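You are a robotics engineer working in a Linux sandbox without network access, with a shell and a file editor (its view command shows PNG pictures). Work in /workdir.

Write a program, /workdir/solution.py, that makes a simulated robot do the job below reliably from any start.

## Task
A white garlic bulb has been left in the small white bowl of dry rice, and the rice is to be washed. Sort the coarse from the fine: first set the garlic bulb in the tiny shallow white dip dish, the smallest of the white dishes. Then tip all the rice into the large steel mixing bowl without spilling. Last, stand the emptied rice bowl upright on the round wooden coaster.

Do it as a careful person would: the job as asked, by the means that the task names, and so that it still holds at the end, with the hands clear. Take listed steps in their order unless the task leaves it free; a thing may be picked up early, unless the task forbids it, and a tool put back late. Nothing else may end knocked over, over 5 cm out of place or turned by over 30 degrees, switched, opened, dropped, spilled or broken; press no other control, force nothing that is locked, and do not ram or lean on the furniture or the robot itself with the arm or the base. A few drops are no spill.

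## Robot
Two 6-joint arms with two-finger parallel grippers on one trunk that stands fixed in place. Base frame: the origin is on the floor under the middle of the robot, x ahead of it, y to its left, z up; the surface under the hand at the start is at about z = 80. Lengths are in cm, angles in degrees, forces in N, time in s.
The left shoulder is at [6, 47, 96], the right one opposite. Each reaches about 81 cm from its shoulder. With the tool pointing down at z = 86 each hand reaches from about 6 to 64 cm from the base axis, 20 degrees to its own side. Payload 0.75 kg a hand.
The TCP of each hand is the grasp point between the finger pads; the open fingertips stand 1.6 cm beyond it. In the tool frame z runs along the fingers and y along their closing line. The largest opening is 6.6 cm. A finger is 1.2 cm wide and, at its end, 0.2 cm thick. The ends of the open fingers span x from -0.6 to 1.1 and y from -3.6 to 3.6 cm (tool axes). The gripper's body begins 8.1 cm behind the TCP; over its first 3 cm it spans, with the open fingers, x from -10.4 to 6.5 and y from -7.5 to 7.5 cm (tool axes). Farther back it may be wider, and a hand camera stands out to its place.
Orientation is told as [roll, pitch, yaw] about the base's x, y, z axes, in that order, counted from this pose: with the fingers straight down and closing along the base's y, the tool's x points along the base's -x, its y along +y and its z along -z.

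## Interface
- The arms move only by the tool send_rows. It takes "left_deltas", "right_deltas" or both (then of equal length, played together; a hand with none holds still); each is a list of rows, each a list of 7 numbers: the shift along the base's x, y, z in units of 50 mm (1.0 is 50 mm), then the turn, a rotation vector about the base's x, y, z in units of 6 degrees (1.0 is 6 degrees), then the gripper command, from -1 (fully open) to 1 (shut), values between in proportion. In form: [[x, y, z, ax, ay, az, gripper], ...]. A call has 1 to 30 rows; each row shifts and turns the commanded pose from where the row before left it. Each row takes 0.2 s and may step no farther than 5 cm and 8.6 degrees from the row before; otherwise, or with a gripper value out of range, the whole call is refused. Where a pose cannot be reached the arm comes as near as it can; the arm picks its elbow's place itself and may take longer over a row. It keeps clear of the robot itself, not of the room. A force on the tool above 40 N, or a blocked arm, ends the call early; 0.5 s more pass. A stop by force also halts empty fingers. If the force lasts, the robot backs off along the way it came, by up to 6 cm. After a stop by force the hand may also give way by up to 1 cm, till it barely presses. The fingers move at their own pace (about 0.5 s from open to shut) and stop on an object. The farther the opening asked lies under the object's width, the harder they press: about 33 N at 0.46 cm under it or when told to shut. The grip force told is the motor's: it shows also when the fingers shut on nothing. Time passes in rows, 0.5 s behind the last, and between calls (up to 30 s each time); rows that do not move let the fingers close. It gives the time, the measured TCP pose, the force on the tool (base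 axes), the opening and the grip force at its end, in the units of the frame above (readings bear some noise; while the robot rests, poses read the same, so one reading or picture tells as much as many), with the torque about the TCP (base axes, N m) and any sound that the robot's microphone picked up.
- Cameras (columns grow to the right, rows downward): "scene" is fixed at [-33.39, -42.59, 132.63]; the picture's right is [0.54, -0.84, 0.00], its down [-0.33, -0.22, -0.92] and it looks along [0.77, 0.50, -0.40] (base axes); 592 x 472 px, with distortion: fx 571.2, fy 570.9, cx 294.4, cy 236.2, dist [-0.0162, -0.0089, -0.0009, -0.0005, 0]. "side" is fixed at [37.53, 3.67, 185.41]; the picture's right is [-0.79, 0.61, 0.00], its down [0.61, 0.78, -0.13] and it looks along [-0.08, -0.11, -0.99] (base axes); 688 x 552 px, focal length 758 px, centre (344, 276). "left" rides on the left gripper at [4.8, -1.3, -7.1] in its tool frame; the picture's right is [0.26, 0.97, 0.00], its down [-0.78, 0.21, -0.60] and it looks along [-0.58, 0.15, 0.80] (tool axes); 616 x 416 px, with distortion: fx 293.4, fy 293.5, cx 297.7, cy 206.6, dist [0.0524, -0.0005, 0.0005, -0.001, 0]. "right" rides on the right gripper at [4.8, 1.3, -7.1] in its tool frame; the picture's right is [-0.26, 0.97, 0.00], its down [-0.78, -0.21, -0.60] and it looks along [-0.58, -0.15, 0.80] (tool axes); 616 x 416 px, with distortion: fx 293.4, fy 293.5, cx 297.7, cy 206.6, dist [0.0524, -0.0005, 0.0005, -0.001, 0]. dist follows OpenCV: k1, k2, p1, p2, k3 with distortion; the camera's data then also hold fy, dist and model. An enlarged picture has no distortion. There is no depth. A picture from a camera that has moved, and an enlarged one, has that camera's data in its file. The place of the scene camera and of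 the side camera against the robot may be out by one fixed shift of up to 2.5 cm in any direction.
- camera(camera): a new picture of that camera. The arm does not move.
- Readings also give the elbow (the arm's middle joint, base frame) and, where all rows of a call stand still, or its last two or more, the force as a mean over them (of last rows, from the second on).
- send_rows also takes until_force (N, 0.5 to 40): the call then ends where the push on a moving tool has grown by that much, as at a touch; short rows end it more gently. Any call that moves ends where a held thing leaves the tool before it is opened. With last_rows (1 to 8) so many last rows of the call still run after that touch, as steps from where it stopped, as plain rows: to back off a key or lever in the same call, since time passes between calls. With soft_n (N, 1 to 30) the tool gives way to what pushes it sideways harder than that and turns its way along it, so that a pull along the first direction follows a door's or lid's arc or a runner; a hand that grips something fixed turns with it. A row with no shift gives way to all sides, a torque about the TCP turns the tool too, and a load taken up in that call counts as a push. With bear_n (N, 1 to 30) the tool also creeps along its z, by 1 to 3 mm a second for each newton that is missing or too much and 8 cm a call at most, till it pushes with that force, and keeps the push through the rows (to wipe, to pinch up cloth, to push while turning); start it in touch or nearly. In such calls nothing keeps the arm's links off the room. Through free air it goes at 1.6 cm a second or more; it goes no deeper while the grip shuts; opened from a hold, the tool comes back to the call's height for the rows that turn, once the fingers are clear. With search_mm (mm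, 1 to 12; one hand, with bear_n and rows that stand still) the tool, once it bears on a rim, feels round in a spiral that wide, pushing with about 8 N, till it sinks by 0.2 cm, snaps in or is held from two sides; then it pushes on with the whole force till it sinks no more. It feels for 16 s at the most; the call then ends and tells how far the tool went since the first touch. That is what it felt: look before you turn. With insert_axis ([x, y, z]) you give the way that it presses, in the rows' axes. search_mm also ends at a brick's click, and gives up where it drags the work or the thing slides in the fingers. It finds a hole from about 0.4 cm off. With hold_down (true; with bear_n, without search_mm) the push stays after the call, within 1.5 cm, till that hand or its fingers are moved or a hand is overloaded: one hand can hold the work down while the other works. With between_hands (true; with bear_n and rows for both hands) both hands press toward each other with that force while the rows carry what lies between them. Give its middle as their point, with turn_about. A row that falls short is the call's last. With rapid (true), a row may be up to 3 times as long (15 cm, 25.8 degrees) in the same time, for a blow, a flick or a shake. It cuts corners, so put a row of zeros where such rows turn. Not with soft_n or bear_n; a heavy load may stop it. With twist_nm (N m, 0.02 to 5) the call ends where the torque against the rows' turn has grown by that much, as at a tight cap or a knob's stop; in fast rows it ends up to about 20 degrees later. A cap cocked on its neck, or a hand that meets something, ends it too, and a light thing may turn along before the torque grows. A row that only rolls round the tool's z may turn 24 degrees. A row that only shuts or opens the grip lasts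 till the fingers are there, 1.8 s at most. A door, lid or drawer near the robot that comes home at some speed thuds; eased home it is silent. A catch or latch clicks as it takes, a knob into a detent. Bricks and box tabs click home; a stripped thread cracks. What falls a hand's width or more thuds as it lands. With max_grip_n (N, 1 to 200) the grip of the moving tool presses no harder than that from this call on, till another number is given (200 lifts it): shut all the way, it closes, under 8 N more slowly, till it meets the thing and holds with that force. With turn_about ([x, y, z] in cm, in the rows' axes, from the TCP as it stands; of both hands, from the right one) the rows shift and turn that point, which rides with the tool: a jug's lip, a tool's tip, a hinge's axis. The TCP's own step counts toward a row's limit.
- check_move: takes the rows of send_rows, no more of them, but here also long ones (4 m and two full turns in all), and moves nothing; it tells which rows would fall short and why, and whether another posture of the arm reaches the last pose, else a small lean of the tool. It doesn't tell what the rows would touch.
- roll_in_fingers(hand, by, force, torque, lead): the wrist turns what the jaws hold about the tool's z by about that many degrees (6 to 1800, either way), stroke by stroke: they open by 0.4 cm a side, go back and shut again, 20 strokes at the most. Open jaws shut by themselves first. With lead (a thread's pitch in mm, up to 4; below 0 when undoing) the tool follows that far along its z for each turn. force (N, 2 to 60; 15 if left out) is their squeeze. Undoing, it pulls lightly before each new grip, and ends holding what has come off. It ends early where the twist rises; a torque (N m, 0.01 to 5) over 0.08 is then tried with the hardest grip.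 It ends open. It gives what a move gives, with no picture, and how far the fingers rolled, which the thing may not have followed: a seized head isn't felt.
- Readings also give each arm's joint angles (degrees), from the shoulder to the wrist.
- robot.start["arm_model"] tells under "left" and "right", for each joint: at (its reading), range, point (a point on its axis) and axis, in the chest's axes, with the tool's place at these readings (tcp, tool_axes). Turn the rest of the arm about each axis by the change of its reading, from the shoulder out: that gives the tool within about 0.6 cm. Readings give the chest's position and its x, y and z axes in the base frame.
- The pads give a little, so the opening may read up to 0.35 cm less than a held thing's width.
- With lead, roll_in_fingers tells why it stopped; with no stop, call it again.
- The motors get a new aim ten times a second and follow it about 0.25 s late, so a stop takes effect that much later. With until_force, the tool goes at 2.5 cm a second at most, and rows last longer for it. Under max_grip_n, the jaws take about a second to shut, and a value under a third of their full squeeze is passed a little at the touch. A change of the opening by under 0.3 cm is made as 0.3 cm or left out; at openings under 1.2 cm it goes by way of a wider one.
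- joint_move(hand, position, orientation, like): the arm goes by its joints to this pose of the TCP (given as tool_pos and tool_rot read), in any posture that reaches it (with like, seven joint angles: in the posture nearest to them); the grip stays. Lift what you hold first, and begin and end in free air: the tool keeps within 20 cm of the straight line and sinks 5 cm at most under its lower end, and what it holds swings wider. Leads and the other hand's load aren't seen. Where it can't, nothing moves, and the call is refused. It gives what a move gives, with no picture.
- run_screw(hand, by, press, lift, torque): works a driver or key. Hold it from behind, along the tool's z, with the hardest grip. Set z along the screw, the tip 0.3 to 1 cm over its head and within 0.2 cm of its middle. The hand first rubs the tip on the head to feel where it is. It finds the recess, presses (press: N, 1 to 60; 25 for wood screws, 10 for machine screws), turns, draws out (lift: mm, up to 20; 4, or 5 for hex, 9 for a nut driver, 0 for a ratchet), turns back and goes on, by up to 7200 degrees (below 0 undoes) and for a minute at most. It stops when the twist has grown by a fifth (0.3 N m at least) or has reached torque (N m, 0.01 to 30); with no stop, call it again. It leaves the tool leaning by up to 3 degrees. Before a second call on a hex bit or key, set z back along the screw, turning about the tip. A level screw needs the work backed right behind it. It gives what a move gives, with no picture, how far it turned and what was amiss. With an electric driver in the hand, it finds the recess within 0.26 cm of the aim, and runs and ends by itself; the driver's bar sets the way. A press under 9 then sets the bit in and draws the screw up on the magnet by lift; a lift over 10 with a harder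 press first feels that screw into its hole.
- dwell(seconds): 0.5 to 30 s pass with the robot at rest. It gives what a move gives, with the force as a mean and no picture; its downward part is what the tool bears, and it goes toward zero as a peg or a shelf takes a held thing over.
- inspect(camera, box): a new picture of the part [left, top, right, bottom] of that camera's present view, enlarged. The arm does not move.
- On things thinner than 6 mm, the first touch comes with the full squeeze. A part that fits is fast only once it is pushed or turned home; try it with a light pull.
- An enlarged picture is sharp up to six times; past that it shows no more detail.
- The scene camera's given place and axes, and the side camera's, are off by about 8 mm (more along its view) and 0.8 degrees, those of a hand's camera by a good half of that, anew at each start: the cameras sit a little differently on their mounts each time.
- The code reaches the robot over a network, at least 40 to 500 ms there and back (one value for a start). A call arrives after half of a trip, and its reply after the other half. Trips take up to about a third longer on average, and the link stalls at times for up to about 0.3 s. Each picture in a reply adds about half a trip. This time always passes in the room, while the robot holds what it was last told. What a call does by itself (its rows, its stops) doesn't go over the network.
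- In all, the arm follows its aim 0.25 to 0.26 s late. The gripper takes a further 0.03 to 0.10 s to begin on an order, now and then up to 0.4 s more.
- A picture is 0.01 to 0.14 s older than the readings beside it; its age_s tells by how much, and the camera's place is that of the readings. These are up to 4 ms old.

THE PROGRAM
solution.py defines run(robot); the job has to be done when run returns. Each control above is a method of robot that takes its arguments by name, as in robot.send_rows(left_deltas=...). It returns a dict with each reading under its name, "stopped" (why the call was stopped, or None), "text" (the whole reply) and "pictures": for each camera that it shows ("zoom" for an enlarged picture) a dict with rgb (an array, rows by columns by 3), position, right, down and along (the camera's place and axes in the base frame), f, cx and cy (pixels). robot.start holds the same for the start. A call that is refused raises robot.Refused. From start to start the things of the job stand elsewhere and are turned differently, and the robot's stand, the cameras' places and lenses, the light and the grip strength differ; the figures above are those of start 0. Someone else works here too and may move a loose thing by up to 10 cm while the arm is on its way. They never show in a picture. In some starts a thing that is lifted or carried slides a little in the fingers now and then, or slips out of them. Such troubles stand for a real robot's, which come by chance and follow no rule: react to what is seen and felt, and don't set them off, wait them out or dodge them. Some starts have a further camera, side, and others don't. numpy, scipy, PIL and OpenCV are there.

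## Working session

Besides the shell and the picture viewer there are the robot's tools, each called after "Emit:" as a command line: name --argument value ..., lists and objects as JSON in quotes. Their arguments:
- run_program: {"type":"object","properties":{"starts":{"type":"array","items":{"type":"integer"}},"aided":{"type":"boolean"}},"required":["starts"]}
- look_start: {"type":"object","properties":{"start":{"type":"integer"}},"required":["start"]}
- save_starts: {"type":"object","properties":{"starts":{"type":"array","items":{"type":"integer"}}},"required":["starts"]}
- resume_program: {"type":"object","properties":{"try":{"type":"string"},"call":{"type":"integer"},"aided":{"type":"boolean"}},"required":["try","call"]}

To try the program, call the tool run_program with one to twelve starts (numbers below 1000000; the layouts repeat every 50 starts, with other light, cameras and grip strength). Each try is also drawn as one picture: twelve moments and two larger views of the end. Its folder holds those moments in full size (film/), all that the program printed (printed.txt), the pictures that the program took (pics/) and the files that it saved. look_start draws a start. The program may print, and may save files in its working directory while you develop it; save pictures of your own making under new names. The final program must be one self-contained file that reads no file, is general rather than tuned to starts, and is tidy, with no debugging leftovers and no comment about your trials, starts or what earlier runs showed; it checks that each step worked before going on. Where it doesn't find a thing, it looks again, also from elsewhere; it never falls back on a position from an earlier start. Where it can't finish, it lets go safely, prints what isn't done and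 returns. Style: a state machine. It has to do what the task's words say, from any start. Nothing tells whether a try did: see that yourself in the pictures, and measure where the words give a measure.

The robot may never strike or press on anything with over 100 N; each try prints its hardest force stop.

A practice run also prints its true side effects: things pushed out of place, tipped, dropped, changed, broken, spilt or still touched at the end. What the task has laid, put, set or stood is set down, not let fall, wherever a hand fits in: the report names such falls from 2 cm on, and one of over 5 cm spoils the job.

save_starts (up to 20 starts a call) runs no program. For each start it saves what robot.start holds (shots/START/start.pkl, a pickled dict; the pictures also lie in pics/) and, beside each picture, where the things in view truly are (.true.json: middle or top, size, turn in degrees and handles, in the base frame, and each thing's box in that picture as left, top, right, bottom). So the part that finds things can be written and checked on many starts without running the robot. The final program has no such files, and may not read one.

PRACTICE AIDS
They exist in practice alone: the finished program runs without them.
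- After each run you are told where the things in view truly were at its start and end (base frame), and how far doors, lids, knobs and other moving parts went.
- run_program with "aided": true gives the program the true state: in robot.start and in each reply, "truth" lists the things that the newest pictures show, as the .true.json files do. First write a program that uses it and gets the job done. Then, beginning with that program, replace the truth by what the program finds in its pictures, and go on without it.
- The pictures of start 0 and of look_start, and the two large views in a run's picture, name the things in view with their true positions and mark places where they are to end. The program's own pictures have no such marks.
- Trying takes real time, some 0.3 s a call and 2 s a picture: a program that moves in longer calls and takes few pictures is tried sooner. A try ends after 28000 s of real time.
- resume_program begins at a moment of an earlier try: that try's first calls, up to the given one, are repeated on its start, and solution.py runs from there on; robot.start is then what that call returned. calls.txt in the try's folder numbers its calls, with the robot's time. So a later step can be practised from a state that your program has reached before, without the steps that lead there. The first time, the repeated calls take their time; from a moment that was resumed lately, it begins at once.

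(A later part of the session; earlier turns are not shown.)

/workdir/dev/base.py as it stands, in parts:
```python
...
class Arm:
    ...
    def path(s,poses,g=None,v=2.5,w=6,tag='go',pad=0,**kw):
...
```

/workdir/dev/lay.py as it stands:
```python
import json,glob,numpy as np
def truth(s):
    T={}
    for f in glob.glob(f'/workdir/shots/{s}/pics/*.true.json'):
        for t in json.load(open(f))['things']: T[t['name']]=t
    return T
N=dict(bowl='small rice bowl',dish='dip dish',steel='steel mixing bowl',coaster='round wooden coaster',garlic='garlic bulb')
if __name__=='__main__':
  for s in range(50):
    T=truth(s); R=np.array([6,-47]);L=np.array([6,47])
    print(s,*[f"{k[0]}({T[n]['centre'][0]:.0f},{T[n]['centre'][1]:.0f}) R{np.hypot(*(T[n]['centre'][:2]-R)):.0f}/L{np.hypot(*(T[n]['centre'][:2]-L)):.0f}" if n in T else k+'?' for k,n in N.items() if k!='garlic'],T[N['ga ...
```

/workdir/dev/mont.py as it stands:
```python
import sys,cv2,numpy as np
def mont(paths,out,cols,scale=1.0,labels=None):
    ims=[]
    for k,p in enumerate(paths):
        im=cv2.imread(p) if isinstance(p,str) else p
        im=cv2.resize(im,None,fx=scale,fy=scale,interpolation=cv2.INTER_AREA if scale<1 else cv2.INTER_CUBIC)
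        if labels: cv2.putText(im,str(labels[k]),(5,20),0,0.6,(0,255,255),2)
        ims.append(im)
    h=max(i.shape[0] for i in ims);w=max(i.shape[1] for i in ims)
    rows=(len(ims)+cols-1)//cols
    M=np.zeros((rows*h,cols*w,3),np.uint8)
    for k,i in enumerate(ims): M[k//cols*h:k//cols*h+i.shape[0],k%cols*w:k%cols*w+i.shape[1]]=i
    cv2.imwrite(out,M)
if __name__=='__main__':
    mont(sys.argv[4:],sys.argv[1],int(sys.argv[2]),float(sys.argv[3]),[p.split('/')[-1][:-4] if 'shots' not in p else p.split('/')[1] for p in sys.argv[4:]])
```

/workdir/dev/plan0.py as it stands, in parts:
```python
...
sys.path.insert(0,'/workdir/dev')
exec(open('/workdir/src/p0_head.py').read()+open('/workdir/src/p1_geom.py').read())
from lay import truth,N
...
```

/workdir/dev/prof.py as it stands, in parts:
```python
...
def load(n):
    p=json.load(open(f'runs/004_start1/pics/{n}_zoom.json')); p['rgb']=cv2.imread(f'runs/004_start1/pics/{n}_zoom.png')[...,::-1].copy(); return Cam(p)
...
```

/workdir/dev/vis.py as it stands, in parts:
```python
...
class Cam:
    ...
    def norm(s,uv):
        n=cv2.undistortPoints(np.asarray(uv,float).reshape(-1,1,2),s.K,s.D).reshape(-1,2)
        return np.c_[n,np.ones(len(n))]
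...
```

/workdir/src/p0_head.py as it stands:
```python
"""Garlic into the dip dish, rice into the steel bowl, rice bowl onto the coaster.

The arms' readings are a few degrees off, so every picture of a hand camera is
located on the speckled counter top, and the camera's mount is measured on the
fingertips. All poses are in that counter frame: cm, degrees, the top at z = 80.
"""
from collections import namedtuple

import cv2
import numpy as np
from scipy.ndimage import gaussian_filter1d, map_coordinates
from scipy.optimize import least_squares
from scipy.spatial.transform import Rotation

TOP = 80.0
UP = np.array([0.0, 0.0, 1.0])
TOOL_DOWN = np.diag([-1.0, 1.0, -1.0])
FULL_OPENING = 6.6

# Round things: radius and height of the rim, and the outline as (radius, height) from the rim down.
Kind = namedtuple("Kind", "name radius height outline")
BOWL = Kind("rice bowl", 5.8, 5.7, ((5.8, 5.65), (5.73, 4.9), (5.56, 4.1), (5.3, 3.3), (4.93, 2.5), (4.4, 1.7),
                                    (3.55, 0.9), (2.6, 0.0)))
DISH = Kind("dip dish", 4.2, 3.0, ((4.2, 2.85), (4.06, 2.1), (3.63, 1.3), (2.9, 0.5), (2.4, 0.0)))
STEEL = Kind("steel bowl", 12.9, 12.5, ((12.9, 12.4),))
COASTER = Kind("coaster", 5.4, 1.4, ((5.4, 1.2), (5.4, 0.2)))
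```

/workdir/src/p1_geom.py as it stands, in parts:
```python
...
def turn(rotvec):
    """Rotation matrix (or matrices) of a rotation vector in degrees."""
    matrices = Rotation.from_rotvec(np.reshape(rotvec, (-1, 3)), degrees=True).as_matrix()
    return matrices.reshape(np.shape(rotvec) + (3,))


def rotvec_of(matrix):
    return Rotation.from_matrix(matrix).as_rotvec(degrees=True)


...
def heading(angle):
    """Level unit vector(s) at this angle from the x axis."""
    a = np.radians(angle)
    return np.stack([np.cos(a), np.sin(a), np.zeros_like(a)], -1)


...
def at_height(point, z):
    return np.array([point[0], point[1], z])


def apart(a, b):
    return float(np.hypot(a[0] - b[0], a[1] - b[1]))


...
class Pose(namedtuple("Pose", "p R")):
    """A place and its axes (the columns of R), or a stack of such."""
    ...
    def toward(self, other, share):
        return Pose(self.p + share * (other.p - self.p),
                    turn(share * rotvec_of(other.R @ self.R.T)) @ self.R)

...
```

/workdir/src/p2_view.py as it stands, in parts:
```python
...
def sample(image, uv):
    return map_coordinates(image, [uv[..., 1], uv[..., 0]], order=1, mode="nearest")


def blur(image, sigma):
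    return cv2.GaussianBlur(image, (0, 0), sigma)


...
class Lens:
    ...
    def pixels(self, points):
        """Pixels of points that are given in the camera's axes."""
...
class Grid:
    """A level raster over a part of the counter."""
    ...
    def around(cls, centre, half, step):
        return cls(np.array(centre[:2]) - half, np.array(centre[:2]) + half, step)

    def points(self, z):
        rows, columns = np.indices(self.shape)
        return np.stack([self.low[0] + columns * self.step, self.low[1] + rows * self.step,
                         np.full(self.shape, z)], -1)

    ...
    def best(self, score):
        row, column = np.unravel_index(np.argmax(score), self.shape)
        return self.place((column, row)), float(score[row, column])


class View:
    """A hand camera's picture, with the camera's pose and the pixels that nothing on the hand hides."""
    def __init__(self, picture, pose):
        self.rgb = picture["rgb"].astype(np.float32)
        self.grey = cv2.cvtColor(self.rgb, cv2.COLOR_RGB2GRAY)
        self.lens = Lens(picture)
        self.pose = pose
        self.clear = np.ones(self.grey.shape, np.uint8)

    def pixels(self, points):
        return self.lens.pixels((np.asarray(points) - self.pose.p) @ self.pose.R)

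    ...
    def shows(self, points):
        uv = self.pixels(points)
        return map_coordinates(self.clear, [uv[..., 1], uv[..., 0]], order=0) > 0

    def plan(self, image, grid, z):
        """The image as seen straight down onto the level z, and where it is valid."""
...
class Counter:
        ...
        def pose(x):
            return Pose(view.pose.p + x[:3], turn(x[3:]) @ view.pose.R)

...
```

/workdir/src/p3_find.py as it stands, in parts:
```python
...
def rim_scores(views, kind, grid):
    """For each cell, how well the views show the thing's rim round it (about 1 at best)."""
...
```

View /tmp/m.png

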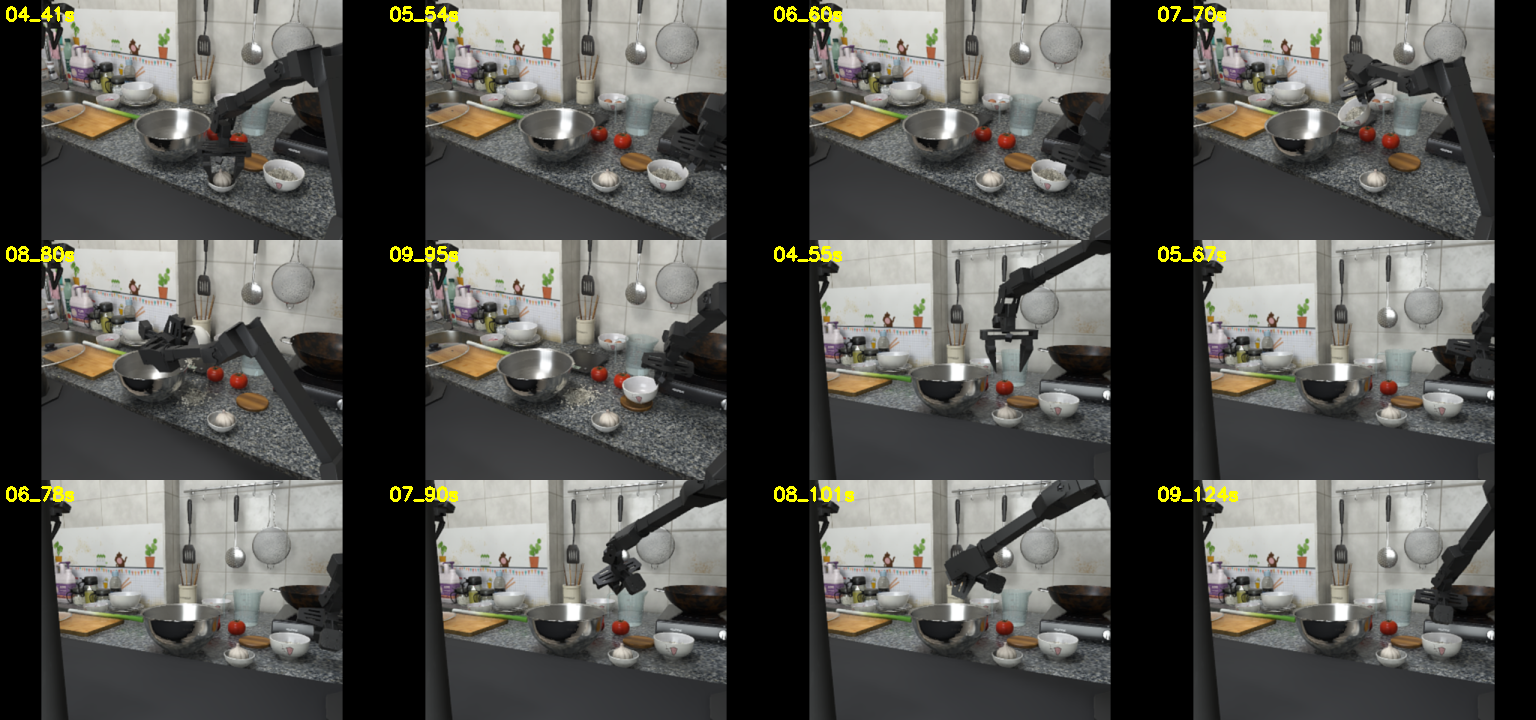

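```bash
cd /workdir && cat > dev/load.py <<'E'
import sys,pickle,glob,os,time
sys.path.insert(0,'/workdir/dev')
for _f in sorted(glob.glob('/workdir/src/p[0-5]*.py')): exec(compile(open(_f).read(),_f,'exec'))
from lay import truth,N
from mont import mont
def log_of(run): return pickle.load(open(f'/workdir/runs/{run}/log.pkl','rb'))
def start_of(run): return int(run.split('start')[1].split('_')[0])
def mkview(pic,e):
    v=View(pic,Pose(*e['pose'])); v.clear=np.unpackbits(e['clear'])[:v.grey.size].reshape(v.grey.shape); v.e=e; return v
def survey_views(log):
    out=[]
    for n,e,r in log:
        if n=='survey':
            pic=dict(log[0][2]['pictures'][e['side']]); pic['rgb']=e['rgb']; out.append(mkview(pic,e))
    return out
def look_views(log):
    out=[];k=0
    for i,(n,e,r) in enumerate(log):
        if n not in('view','survey','start','mark'): k+=1
        if n=='view':
            j=i-1
            while log[j][0]!='camera': j-=1
            v=mkview(log[j][2]['pictures'][e['side']],e); v.n=k; v.truth={t['name']:t for t in log[j][2].get('truth',[])}; out.append(v)
    return out
E
cat > dev/t_find.py <<'E'
from load import *
ims=[]
for run in sys.argv[1:]:
    log=log_of(run); V=survey_views(log); T=truth(start_of(run)%50)
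    grid=Grid((12,-50),(72,50),0.2); row=[]; txt=[]
    for kind,n in ((BOWL,'bowl'),(DISH,'dish'),(COASTER,'coaster'),(STEEL,'steel')):
        t=time.time(); sc=rim_scores(V,kind,grid); p,s=grid.best(sc)
        far=np.linalg.norm(grid.points(0)[...,:2]-p,axis=-1)>kind.radius*.8
        p2,s2=grid.best(np.where(far,sc,-1))
        txt.append(f"{n} {np.round(p-T[N[n]]['centre'][:2],1)} {s:.2f} 2nd {s2:.2f}@{np.round(p2)}")
        row.append(cv2.applyColorMap(np.clip(sc*255,0,255).astype(np.uint8),cv2.COLORMAP_JET))
    print(run,' | '.join(txt),f'{time.time()-t:.1f}s')
    acc=np.zeros(grid.shape+(3,));w=np.zeros(grid.shape)
    for v in V:
        pl,va=v.plan(v.rgb,grid,83.); acc+=pl*va[...,None]; w+=va
    ims+=[(acc/np.maximum(w,1)[...,None]).astype(np.uint8)[...,::-1].copy()]+row
mont(ims[:15],'/tmp/m.png',5,0.8)
E
python3 dev/t_find.py 006_start45 008_start0 008_start3 006_start1 007_start7
```

```text
006_start45 bowl [-0.2  0.2] 0.84 2nd 0.43@[22. 47.] | dish [0.4 0.4] 0.92 2nd 0.58@[44. -7.] | coaster [-0.2  0.4] 0.99 2nd 0.33@[62. 15.] | steel [0.4 0.3] 0.73 2nd 0.27@[67. 24.] 0.6s
008_start0 bowl [-0.2  0.2] 0.88 2nd 0.41@[ 17. -44.] | dish [0.  0.3] 0.95 2nd 0.54@[ 40. -29.] | coaster [-0.4  0.2] 1.01 2nd 0.53@[34. 48.] | steel [-0.2  0.2] 0.64 2nd 0.24@[46. 20.] 0.6s
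008_start3 bowl [0.  0.6] 0.92 2nd 0.41@[ 26. -15.] | dish [0.2 0.5] 0.95 2nd 0.57@[67. -5.] | coaster [-0.2  0.6] 1.01 2nd 0.54@[34. 48.] | steel [-1.   0.4] 0.64 2nd 0.22@[69. -6.] 0.5s
006_start1 bowl [0.  0.4] 0.90 2nd 0.38@[ 18. -48.] | dish [0.3 0.3] 0.96 2nd 0.52@[ 39. -23.] | coaster [-0.2  0.2] 1.02 2nd 0.29@[57. -2.] | steel [0.  0.2] 0.71 2nd 0.26@[69. -2.] 0.5s
007_start7 bowl [-0.6  0.2] 0.91 2nd 0.43@[ 22. -21.] | dish [-0.3 -0.1] 0.95 2nd 0.64@[72. -1.] | coaster [-0.6  0. ] 1.00 2nd 0.32@[61. -3.] | steel [-0.2 -0.2] 0.67 2nd 0.27@[ 15. -43.] 0.5s
```

View /tmp/m.png

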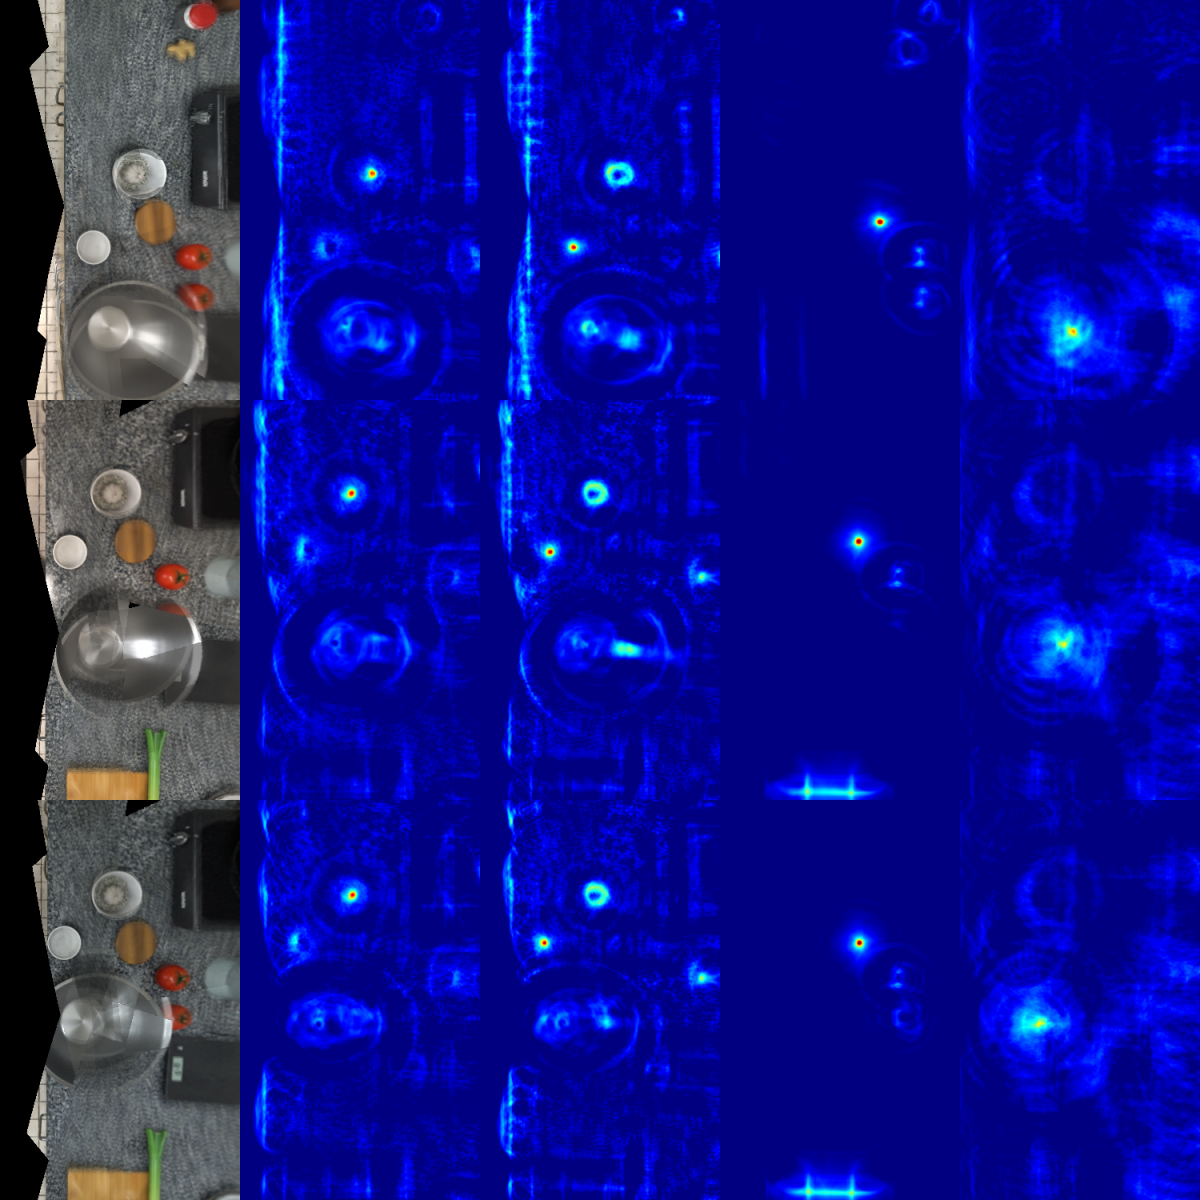

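```bash
cd /workdir && cat > dev/t_g.py <<'E'
from load import *
ims=[]
for run in ('008_start0','008_start1','008_start3'):
    V=look_views(log_of(run))
    for i in (1,3,5,6):
        v=V[i]; r,g,b=cv2.split(blur(v.rgb,1.5)+4); w=(r-b)/(r+b)
        w0=np.median(w[v.clear>0])
        ims.append(v.rgb[...,::-1].astype(np.uint8).copy())
        if i in (1,5): ims.append(cv2.applyColorMap(np.clip((w-w0+0.08)/0.24*255,0,255).astype(np.uint8),cv2.COLORMAP_JET))
mont(ims,'/tmp/m.png',3,0.62)
E
python3 dev/t_g.py
```

```text
(no output)
```

View /tmp/m.png

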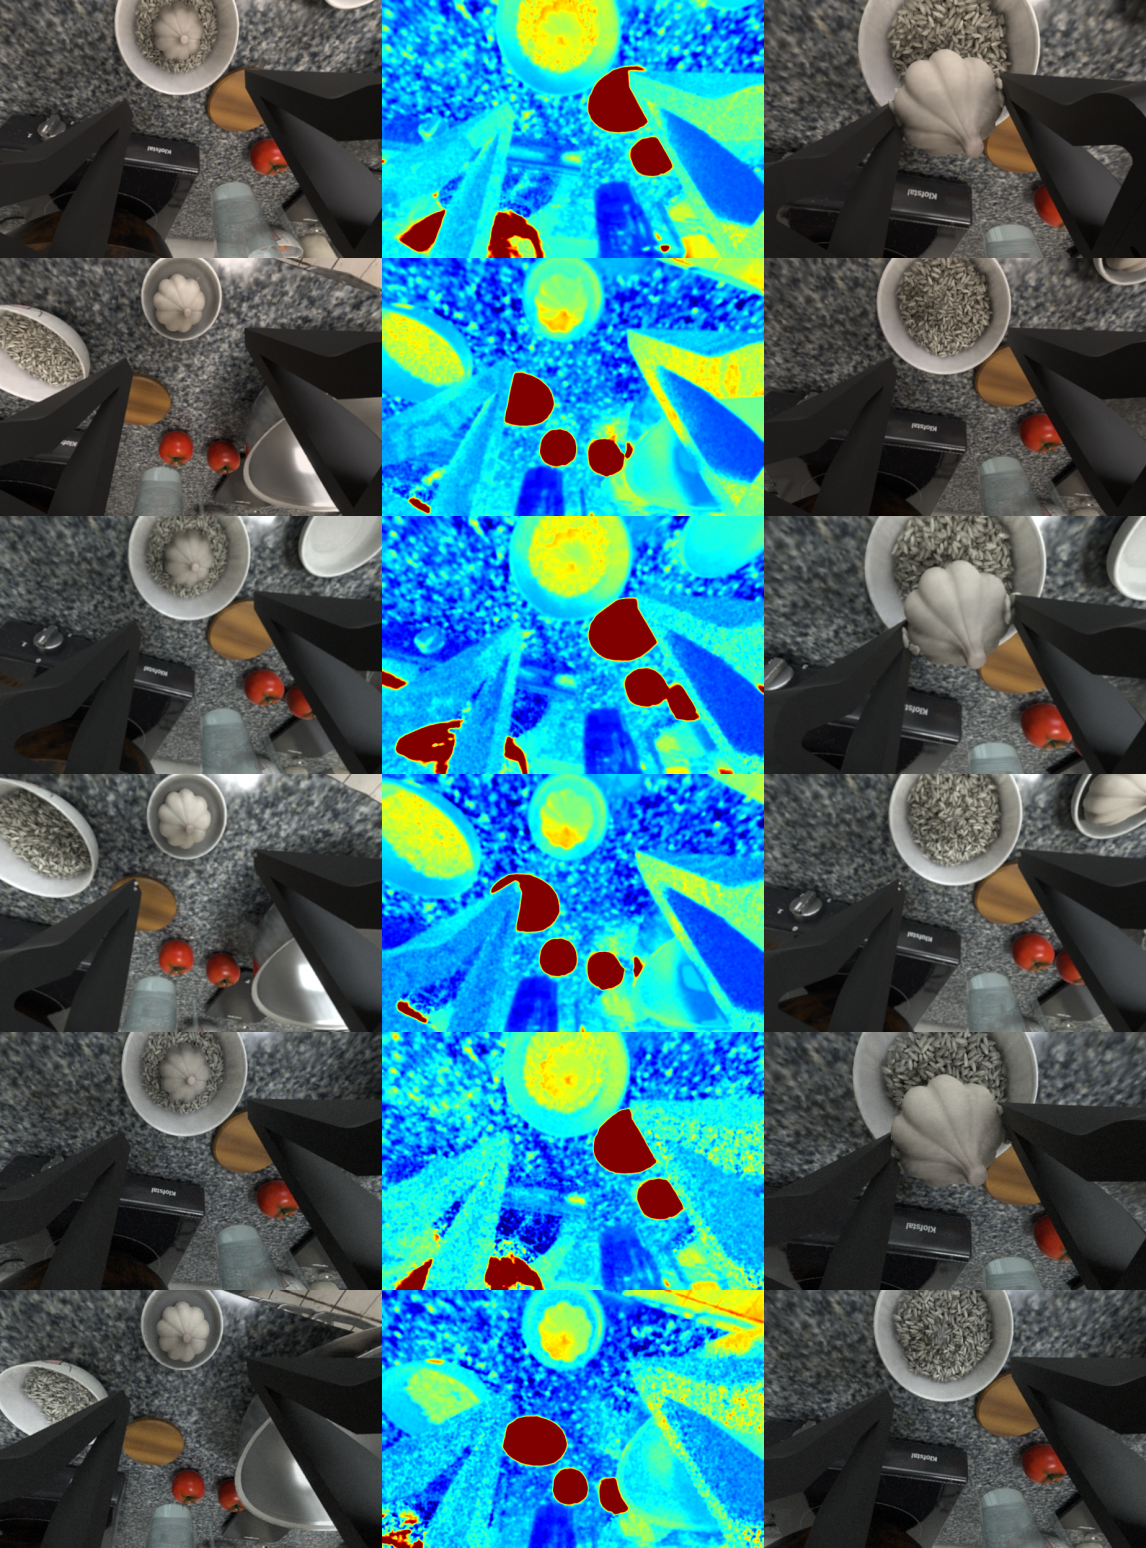

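```bash
cd /workdir && python3 - <<'E'
s=open('src/p0_head.py').read()
s=s.replace('''DISH = Kind("dip dish", 4.2, 3.0, ((4.2, 2.85), (4.06, 2.1)''','''DISH = Kind("dip dish", 4.2, 3.0, ((4.25, 2.9), (4.08, 2.1)''')
s=s.replace('''COASTER = Kind("coaster", 5.4, 1.4, ((5.4, 1.2), (5.4, 0.2)))
''','''COASTER = Kind("coaster", 5.4, 1.4, ((5.4, 1.2), (5.4, 0.2)))
GARLIC = Kind("garlic bulb", 2.6, 2.2, ((2.6, 2.2),))
''')
open('src/p0_head.py','w').write(s)
s=open('src/p1_geom.py').read()
s=s.replace('''    return Rotation.from_matrix(matrix).as_rotvec(degrees=True)
''','''    rotvecs = Rotation.from_matrix(np.reshape(matrix, (-1, 3, 3))).as_rotvec(degrees=True)
    return rotvecs.reshape(np.shape(matrix)[:-1])
''')
s=s.replace('''                    turn(share * rotvec_of(other.R @ self.R.T)) @ self.R)''','''                    turn(share * rotvec_of(other.R @ np.swapaxes(self.R, -1, -2))) @ self.R)''')
open('src/p1_geom.py','w').write(s)
E
cat > dev/t_g2.py <<'E'
from load import *
def garlic_scores(view,grid,z):
    red, green, blue = cv2.split(blur(view.rgb, 1.0) + 4)
    warm,valid=view.plan((red-blue)/(red+blue),grid,z)
    light=blur(view.plan(np.log(view.grey+10),grid,z)[0],0.7)
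    speckle=blur(np.abs(light-blur(light,2.0)),2.0)
    return warm,light,speckle,valid
ims=[]
for run in ('008_start0','008_start1','008_start3','007_start7'):
    V=look_views(log_of(run))
    for i,name in ((1,'small rice bowl'),(2,'small rice bowl'),(0,'dip dish'),(5,'dip dish'),(6,'small rice bowl')):
        if run[2]=='7' and i>2: continue
        v=V[i]; c=v.truth[name]['centre']; g=Grid.around(c,7,0.1)
        warm,light,sp,valid=garlic_scores(v,g,82.9)
        r=np.linalg.norm(g.points(0)[...,:2]-np.array(c[:2])-[0,.3],axis=-1)
        f=lambda a,lo,hi:np.median(a[(r>lo)&(r<hi)&(valid>0)])
        print(run,i,name[:5],'warm',*[f'{f(warm,*b):.3f}' for b in((0,2),(3.2,3.8),(6.3,7))],'light',*[f'{f(light,*b):.2f}' for b in((0,2),(3.2,3.8),(6.3,7))],'speck',*[f'{f(sp,*b):.3f}' for b in((0,2),(3.2,3.8),(6.3,7))])
        ims+=[v.plan(v.rgb,g,82.9)[0][...,::-1].astype(np.uint8),cv2.applyColorMap(np.clip(sp/0.1*255,0,255).astype(np.uint8),cv2.COLORMAP_JET)]
mont(ims,'/tmp/m.png',10,1.0)
E
python3 dev/t_g2.py
```

```text
008_start0 1 small warm 0.099 0.104 0.041 light 5.13 4.72 5.29 speck 0.019 0.078 0.084
008_start0 2 small warm 0.100 0.104 0.038 light 4.87 4.68 5.13 speck 0.020 0.082 0.005
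008_start0 0 dip d warm 0.055 0.058 0.026 light 5.08 5.08 4.53 speck 0.004 0.022 0.071
008_start0 5 dip d warm 0.088 0.069 0.022 light 5.16 4.62 4.56 speck 0.017 0.043 0.073
008_start0 6 small warm 0.102 0.102 0.039 light 4.64 4.68 5.14 speck 0.097 0.110 0.048
008_start1 1 small warm 0.058 0.060 -0.005 light 5.04 4.71 5.15 speck 0.018 0.069 0.031
008_start1 2 small warm 0.057 0.061 -0.005 light 4.82 4.68 5.10 speck 0.019 0.082 0.008
008_start1 0 dip d warm 0.013 0.017 -0.020 light 5.16 5.06 4.60 speck 0.004 0.025 0.060
008_start1 5 dip d warm 0.044 0.022 -0.023 light 5.19 4.65 4.62 speck 0.016 0.049 0.062
008_start1 6 small warm 0.061 0.057 -0.005 light 4.78 4.82 5.22 speck 0.097 0.096 0.020
008_start3 1 small warm 0.045 0.037 -0.005 light 4.96 4.63 5.04 speck 0.021 0.085 0.039
008_start3 2 small warm 0.056 0.039 -0.005 light 4.78 4.62 5.06 speck 0.021 0.092 0.008
008_start3 0 dip d warm -0.004 0.000 -0.035 light 5.08 4.99 4.44 speck 0.006 0.026 0.071
008_start3 5 dip d warm 0.046 0.007 -0.036 light 5.02 4.52 4.41 speck 0.023 0.053 0.068
008_start3 6 small warm 0.038 0.038 -0.005 light 4.63 4.68 5.08 speck 0.110 0.109 0.020
007_start7 1 small warm 0.048 0.042 -0.008 light 4.96 4.58 5.15 speck 0.018 0.070 0.094
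007_start7 2 small warm 0.050 0.042 -0.013 light 4.93 4.67 5.26 speck 0.018 0.074 0.031
007_start7 0 dip d warm -0.000 0.002 -0.037 light 5.14 5.11 4.58 speck 0.005 0.026 0.061
```

View /tmp/m.png

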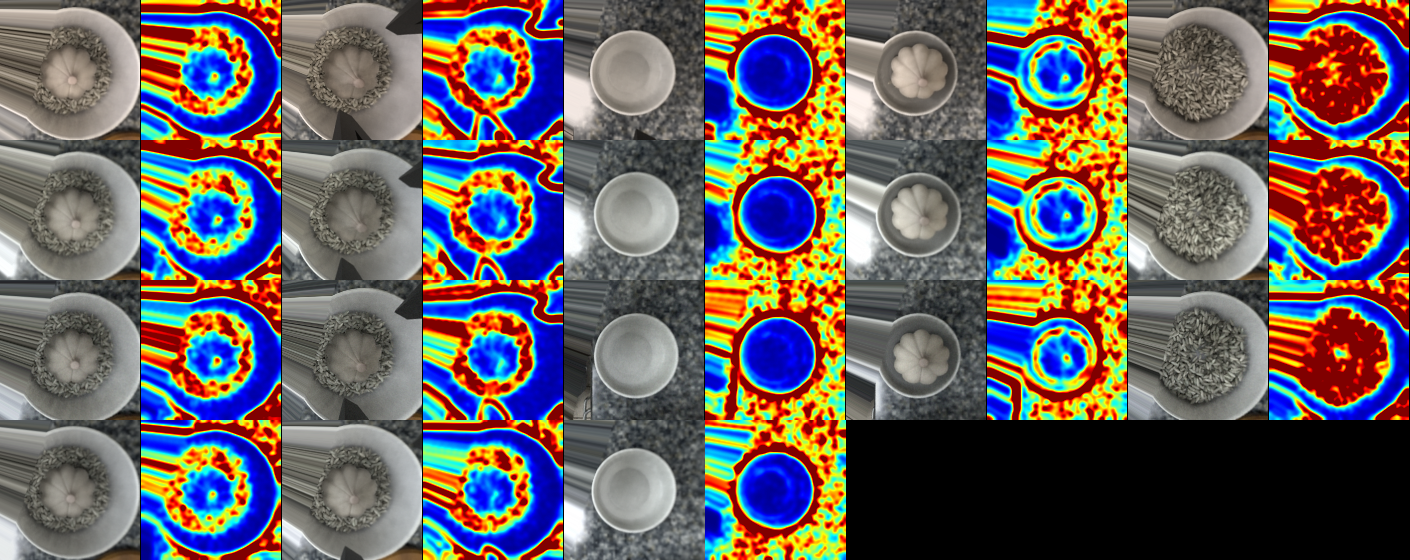

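```bash
cd /workdir && cat > src/p3_find.py <<'E'

# ------------------------------------------------------------------ finding things

def ramp(value, low, high):
    return np.clip((value - low) / (high - low), 0, 1)


def warmth(view):
    red, _, blue = cv2.split(blur(view.rgb, 1.0) + 4)
    return (red - blue) / (red + blue)


def speckle(light, size):
    return blur(np.abs(light - blur(light, size)), size)


def surface(view, kind):
    """For each pixel, how much it looks like what the thing is made of (0 to 1)."""
    red, green, _ = cv2.split(blur(view.rgb, 1.0) + 4)
    if kind is COASTER:
        return ramp(warmth(view), 0.15, 0.3) * ramp(green / red, 0.4, 0.5) * ramp(green / red, 0.95, 0.85)
    pale = ramp(np.abs(warmth(view)), 0.25, 0.15)
    if kind is STEEL:
        return pale * ramp(speckle(blur(view.light, 0.8), 2.5), 0.05, 0.025) * ramp(green, 25, 45)
    granite = np.median(view.grey[view.clear > 0])
    return pale * ramp(blur(view.grey, 1.0) / min(granite, 100), 1.15, 1.5)


def ring_mean(image, radius, twofold=False):
    """For each cell, the mean of the image on the ring round it; twofold weighs it by twice the direction."""
    size = int(radius) + 2
    y, x = np.mgrid[-size:size + 1, -size:size + 1]
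    ring = np.clip(1.5 - np.abs(np.hypot(x, y) - radius), 0, 1)
    ring /= ring.sum()
    if not twofold:
        return cv2.filter2D(image.astype(np.float32), -1, ring, borderType=cv2.BORDER_CONSTANT)
    twice = 2 * np.arctan2(y, x)
    return sum(cv2.filter2D(part.astype(np.float32), -1, ring * weight, borderType=cv2.BORDER_CONSTANT)
               for part, weight in ((image.real, np.cos(twice)), (image.imag, np.sin(twice))))


def rim_scores(views, kind, grid, base=TOP):
    """For each cell, how well the views show the thing's rim round it (about 1 at best)."""
    total, seen = np.zeros(grid.shape), np.zeros(grid.shape)
    z, radius, gap = base + kind.height, kind.radius / grid.step, (1.6 if kind is STEEL else 0.6) / grid.step
    for view in views:
        stuff = surface(view, kind)
        shade, valid = view.plan(stuff if kind is COASTER else view.light, grid, z)
        stuff = view.plan(stuff, grid, z)[0]
        dy, dx = np.gradient(blur(shade, 0.8))
        edge = (dx + 1j * dy) ** 2 / (dx * dx + dy * dy + 0.02 ** 2)
        outside = np.maximum(ring_mean(valid, radius + 2 * gap), 0.2)
        inside = np.maximum(ring_mean(valid, radius - gap), 0.2)
        share = ring_mean(valid, radius)
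        contrast = (ring_mean(stuff * valid, radius - gap) / inside
                    - 0.6 * ring_mean(stuff * valid, radius + 2 * gap) / outside)
        total += share * (0.6 * ring_mean(edge * valid, radius - 0.5, True) + 0.5 * share * contrast)
        seen += share * share
    return total / (seen + 0.08)


def garlic_scores(view, grid):
    """For each cell, how well the view shows a smooth, cream ball there that stands out all round (0 to 1)."""
    z = TOP + 3.0
    light, valid = view.plan(view.light, grid, z)
    warm = warmth(view)
    warm = view.plan(warm - np.median(warm[view.clear > 0]), grid, z)[0]
    rough = ramp(speckle(blur(light, 0.07 / grid.step), 0.2 / grid.step), 0.022, 0.05)
    skin = valid * (1 - rough) * ramp(warm, 0.015, 0.04) * ramp(warm, 0.2, 0.13)

    def mean(image, *radii):
        return np.mean([ring_mean(image, radius / grid.step) for radius in radii], axis=0)

    seen = np.maximum(mean(valid, 2.7, 3.0), 0.7)
    brighter = mean(light, 1.0, 1.8) - mean(light * valid, 2.7, 3.0) / seen
    return mean(skin, 1.0, 1.5, 2.0) * mean(rough * valid, 2.7, 3.0) / seen * ramp(brighter, -0.1, 0.1)


def rice_area(view, foot):
    """How many square cm of grains lie in the upright rice bowl; None if its floor isn't in view."""
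    grid = Grid.around(foot, 5.0, 0.05)
    light, valid = view.plan(view.light, grid, foot[2] + 1.0)
    floor = np.linalg.norm(grid.points(0.0)[..., :2] - foot[:2], axis=-1) < 3.2
    if valid[floor].mean() < 0.9:
        return None
    grains = speckle(blur(light, 1.0), 3.0) > 0.035
    return float((grains & floor & (valid > 0)).sum() * grid.step ** 2)


def fit_outline(view, kind, guess):
    """The middle of the thing's foot, from its outline near the guess; None if that outline isn't there."""
    image = surface(view, kind) if kind is COASTER else view.light
    outward = heading(np.arange(0.0, 360.0, 3.0))
    radii, heights = np.array(kind.outline).T
    foot, eye = np.array(guess, float), view.pose.p
    for span in (0.7, 0.3):
        scale = (eye[2] - foot[2] - kind.height) / (eye[2] - foot[2] - heights)
        level = (scale * radii + (1 - scale) * (outward @ (eye - foot))[:, None]).argmax(1)
        expected = foot + outward * radii[level, None] + UP * heights[level, None]
        offsets = np.arange(-span - 0.1, span + 0.101, 0.02)
        lines = expected[:, None] + outward[:, None] * offsets[:, None]
        drop = -gaussian_filter1d(sample(image, view.pixels(lines)), 2.5, axis=1, order=1)[:, 5:-5]
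        visible = view.shows(lines).all(1)
        sharp = visible & (drop.max(1) > 0.012)
        if sharp.sum() < 25:
            return None
        rays = (expected + outward * offsets[5:-5][drop.argmax(1), None] - eye)[sharp]
        on = level[sharp]

        def misfit(x):
            points = eye[:2] + rays[:, :2] * ((x[2] + heights[on] - eye[2]) / rays[:, 2])[:, None]
            return np.r_[np.linalg.norm(points - x[:2], axis=1) - radii[on], (x[2] - guess[2]) * 0.2] / 0.04

        fit = least_squares(misfit, foot, loss="cauchy")
        foot = fit.x
    agreeing = (np.abs(fit.fun[:-1]) < 2.5).sum()
    return foot if agreeing >= max(25, 0.6 * visible.sum()) and abs(foot[2] - guess[2]) < 0.9 else None
E
sed -i 's/^        self.lens = Lens(picture)$/        self.light = np.log(self.grey + 10)\n        self.lens = Lens(picture)/' src/p2_view.py
cat > dev/t_fit.py <<'E'
from load import *
rng=np.random.default_rng(0); fp=0;tot=0
for run in ('008_start0','008_start1','008_start3'):
    log=log_of(run); V=look_views(log); S=survey_views(log); T0=truth(start_of(run))
    off=np.r_[Grid((12,-50),(72,50),0.2).best(rim_scores(S,COASTER,Grid((12,-50),(72,50),0.2)))[0]-T0[N['coaster']]['centre'][:2]]
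    for i,v in enumerate(V):
        if not v.located or 9<i<len(V)-1: continue
        txt=[]
        for kind,n in ((BOWL,'bowl'),(DISH,'dish'),(COASTER,'coaster')):
            t=v.truth.get(N[n])
            if t is None: continue
            c=at_height(t['centre'][:2]+off,t['foot_top_z'][0]); g=Grid.around(c,20,.2)
            p,s=g.best(rim_scores([v],kind,g,c[2])); f=fit_outline(v,kind,c+[.2,.2,0])
            txt.append(f"{n} {s:.2f}{'' if apart(p,c)<1 else '!'} {np.round(f-c,2) if f is not None else None}")
            for _ in range(15):
                q=c+np.r_[rng.normal(size=2)*4,0]
                if apart(q,c)>1.5:
                    f=fit_outline(v,kind,q); tot+=1
                    if f is not None and apart(f,c)>.7: fp+=1; print('FALSE',run,i,n,f-c)
        t=v.truth.get(N['garlic']); c=np.array(t['centre'][:2])+off if t else v.pose.p[:2]
        g=Grid.around(c,20,.1); sc=garlic_scores(v,g); p,s=g.best(sc); far=np.linalg.norm(g.points(0)[...,:2]-c,axis=-1)>2
        txt.append(f"garlic {s:.2f} {np.round(p-c,1)} other {sc[far].max():.2f}")
        t=v.truth.get(N['bowl'])
        if t: txt.append(f"rice {rice_area(v,at_height(t['centre'][:2]+off,t['foot_top_z'][0]))}"[:10])
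        print(run[-1],i,' | '.join(txt))
print(fp,tot)
E
python3 dev/t_fit.py
```

```text
Traceback (most recent call last):
  File "/workdir/dev/t_fit.py", line 7, in <module>
    if not v.located or 9<i<len(V)-1: continue
           ^^^^^^^^^
AttributeError: 'View' object has no attribute 'located'
```

```bash
cd /workdir && sed -i 's/v.e=e; return v/v.e=e; v.located=e.get("located",True); return v/' dev/load.py && python3 dev/t_fit.py | sed 's/  */ /g'
```

```text
0 0 bowl 0.59! [-0.16 0.47 0.51] | dish 0.87 [0.2 0.03 0.15] | coaster 0.89 [ 0.55 0.05 -0.28] | garlic 0.72 [-0.7 -0.3] other 0.25 | rice None
0 1 bowl 0.85 [ 0.24 -0.01 0.15] | dish 0.52! None | coaster 0.85 [ 0.45 0.18 -0.36] | garlic 0.85 [0.2 0.1] other 0.36 | rice 7.460
0 2 bowl 0.73 [ 0.26 -0.02 0.06] | dish 0.33! None | coaster 0.57 None | garlic 0.86 [ 0.1 -0. ] other 0.26 | rice 8.150
0 3 bowl 0.51 None | dish 0.57! None | coaster 0.66 [ 0.35 0.14 -0.16] | garlic 0.51 [8.4 0.6] other 0.51 | rice 20.53
0 4 bowl 0.38! None | dish 0.52 None | coaster 0.73 [0.34 0. 0.01] | garlic 0.40 [7.8 0.3] other 0.40 | rice None
0 5 bowl 0.52 [-0.16 0.4 0.47] | dish 0.52 [0.19 0.06 0.2 ] | coaster 0.82 [ 0.67 0.07 -0.4 ] | garlic 0.80 [ 0.2 -0. ] other 0.35 | rice 27.25
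0 6 bowl 0.87 [ 0.24 -0.02 0.12] | dish 0.41! None | coaster 0.83 [ 0.55 0.24 -0.44] | garlic 0.21 [10.4 -9. ] other 0.21 | rice 32.12
0 7 bowl 0.70 [ 0.18 -0.08 0.12] | dish 0.49! None | coaster 0.67 None | garlic 0.01 [18.3 7.3] other 0.01 | rice None
0 8 bowl 0.58 [ 0.12 -0.08 0.1 ] | dish 0.41! None | coaster 0.24! None | garlic 0.04 [12.4 -7.5] other 0.04 | rice None
0 9 bowl 0.46 None | dish 0.40! None | coaster 0.01! None | garlic 0.05 [11.6 -8.5] other 0.05 | rice None
0 23 bowl 0.90 [0.24 0.07 0.13] | dish 0.49! None | coaster 0.32! None | garlic 0.01 [16.1 2.9] other 0.01 | rice 0.657
FALSE 008_start1 0 coaster [ 1.08987471 0.14866403 -0.87068526]
1 0 bowl 0.74 [0.15 0.31 0.28] | dish 0.83 [ 0.39 -0.02 0.06] | coaster 0.85 None | garlic 0.71 [ 0.4 -0. ] other 0.23 | rice 11.55
FALSE 008_start1 1 coaster [ 0.81194067 0.46333204 -0.79012576]
1 1 bowl 0.86 [0.4 0.04 0. ] | dish 0.76 [ 0.35 -0.41 0.53] | coaster 0.89 [ 0.67 0.41 -0.74] | garlic 0.84 [0.4 0.3] other 0.38 | rice 9.765
1 2 bowl 0.77 [ 0.41 0.05 -0.05] | dish 0.33! None | coaster 0.61 None | garlic 0.89 [0.3 0.1] other 0.30 | rice 8.790
1 3 bowl 0.43 [ 0.38 0.04 -0.05] | dish 0.42! None | coaster 0.69 None | garlic 0.33 [7.3 0.5] other 0.33 | rice 17.96
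1 4 bowl 0.36! [0.2 0.21 0.01] | dish 0.62 None | coaster 0.65 [ 0.93 0.06 -0.42] | garlic 0.33 [6.9 4.3] other 0.33 | rice None
1 5 bowl 0.79 [0.06 0.25 0.33] | dish 0.51 [0.39 0.04 0.06] | coaster 0.81 [ 0.91 0.05 -0.65] | garlic 0.78 [0.5 0.2] other 0.34 | rice 30.93
1 6 bowl 0.88 [ 0.4 0.04 -0. ] | dish 0.46 None | coaster 0.86 None | garlic 0.60 [ 1. -0.4] other 0.39 | rice 32.00
1 7 bowl 0.48 None | dish 0.54! None | coaster 0.63 None | garlic 0.06 [16.4 8.9] other 0.06 | rice None
1 8 bowl 0.45 [ 0.63 0.26 -0.04] | dish 0.43! None | coaster 0.00! None | garlic 0.07 [ 10. -16.8] other 0.07 | rice None
1 9 bowl 0.03! None | dish 0.35! None | coaster 0.00! None | garlic 0.02 [ 7.5 -17.1] other 0.02 | rice None
1 23 bowl 0.90 [ 0.39 0.03 -0.02] | dish 0.45! None | coaster 0.28! None | garlic 0.04 [13.2 2.9] other 0.04 | rice 0.410
FALSE 008_start3 0 coaster [ 1.08626315 0.03915264 -0.7504683 ]
3 0 bowl 0.56 [-0.12 0.52 0.52] | dish 0.89 [ 0.39 -0.07 -0.01] | coaster 1.00 [ 1.07 0.03 -0.73] | garlic 0.13 [-2.8 -1.5] other 0.13 | rice None
3 1 bowl 0.86 [ 0.36 0.02 -0.08] | dish 0.50! None | coaster 0.85 None | garlic 0.82 [0.4 0.2] other 0.37 | rice 10.40
3 2 bowl 0.75 [ 0.37 0.02 -0.08] | dish 0.33! None | coaster 0.58 None | garlic 0.87 [ 0.2 -0. ] other 0.27 | rice 9.072
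3 3 bowl 0.41! None | dish 0.49! None | coaster 0.66 None | garlic 0.55 [8.4 1. ] other 0.55 | rice 18.03
FALSE 008_start3 4 coaster [ 0.99911576 0.01325195 -0.46543597]
3 4 bowl 0.32! None | dish 0.58! None | coaster 0.83 [ 0.9 -0.02 -0.39] | garlic 0.53 [7.8 0.3] other 0.53 | rice None
3 5 bowl 0.58 [0.04 0.37 0.31] | dish 0.57! [ 0.37 -0.09 0.04] | coaster 0.92 None | garlic 0.86 [0.5 0.1] other 0.28 | rice None
3 6 bowl 0.86 [ 0.38 0.02 -0.1 ] | dish 0.45! None | coaster 0.84 None | garlic 0.28 [12.5 -7.2] other 0.28 | rice 31.91
FALSE 008_start3 7 coaster [ 0.54182155 0.4738399 -0.50174578]
3 7 bowl 0.75 [ 0.37 -0.01 -0.1 ] | dish 0.49! None | coaster 0.88 [ 0.46 0.49 -0.61] | garlic 0.33 [14.4 13.6] other 0.33 | rice None
3 8 bowl 0.73 [ 0.32 -0.07 -0.02] | dish 0.53! None | coaster 0.70 [ 0.52 0.61 -0.43] | garlic 0.20 [14.8 -6.2] other 0.20 | rice None
3 9 bowl 0.72 [ 0.21 -0.12 0.08] | dish 0.47! None | coaster 0.33! None | garlic 0.26 [13.5 -4.3] other 0.26 | rice None
3 23 bowl 0.35 None | dish 0.48! None | coaster 0.89 [ 0.33 -0.02 -0.42] | garlic 0.16 [12. 17.1] other 0.16 | rice None
5 1386
```

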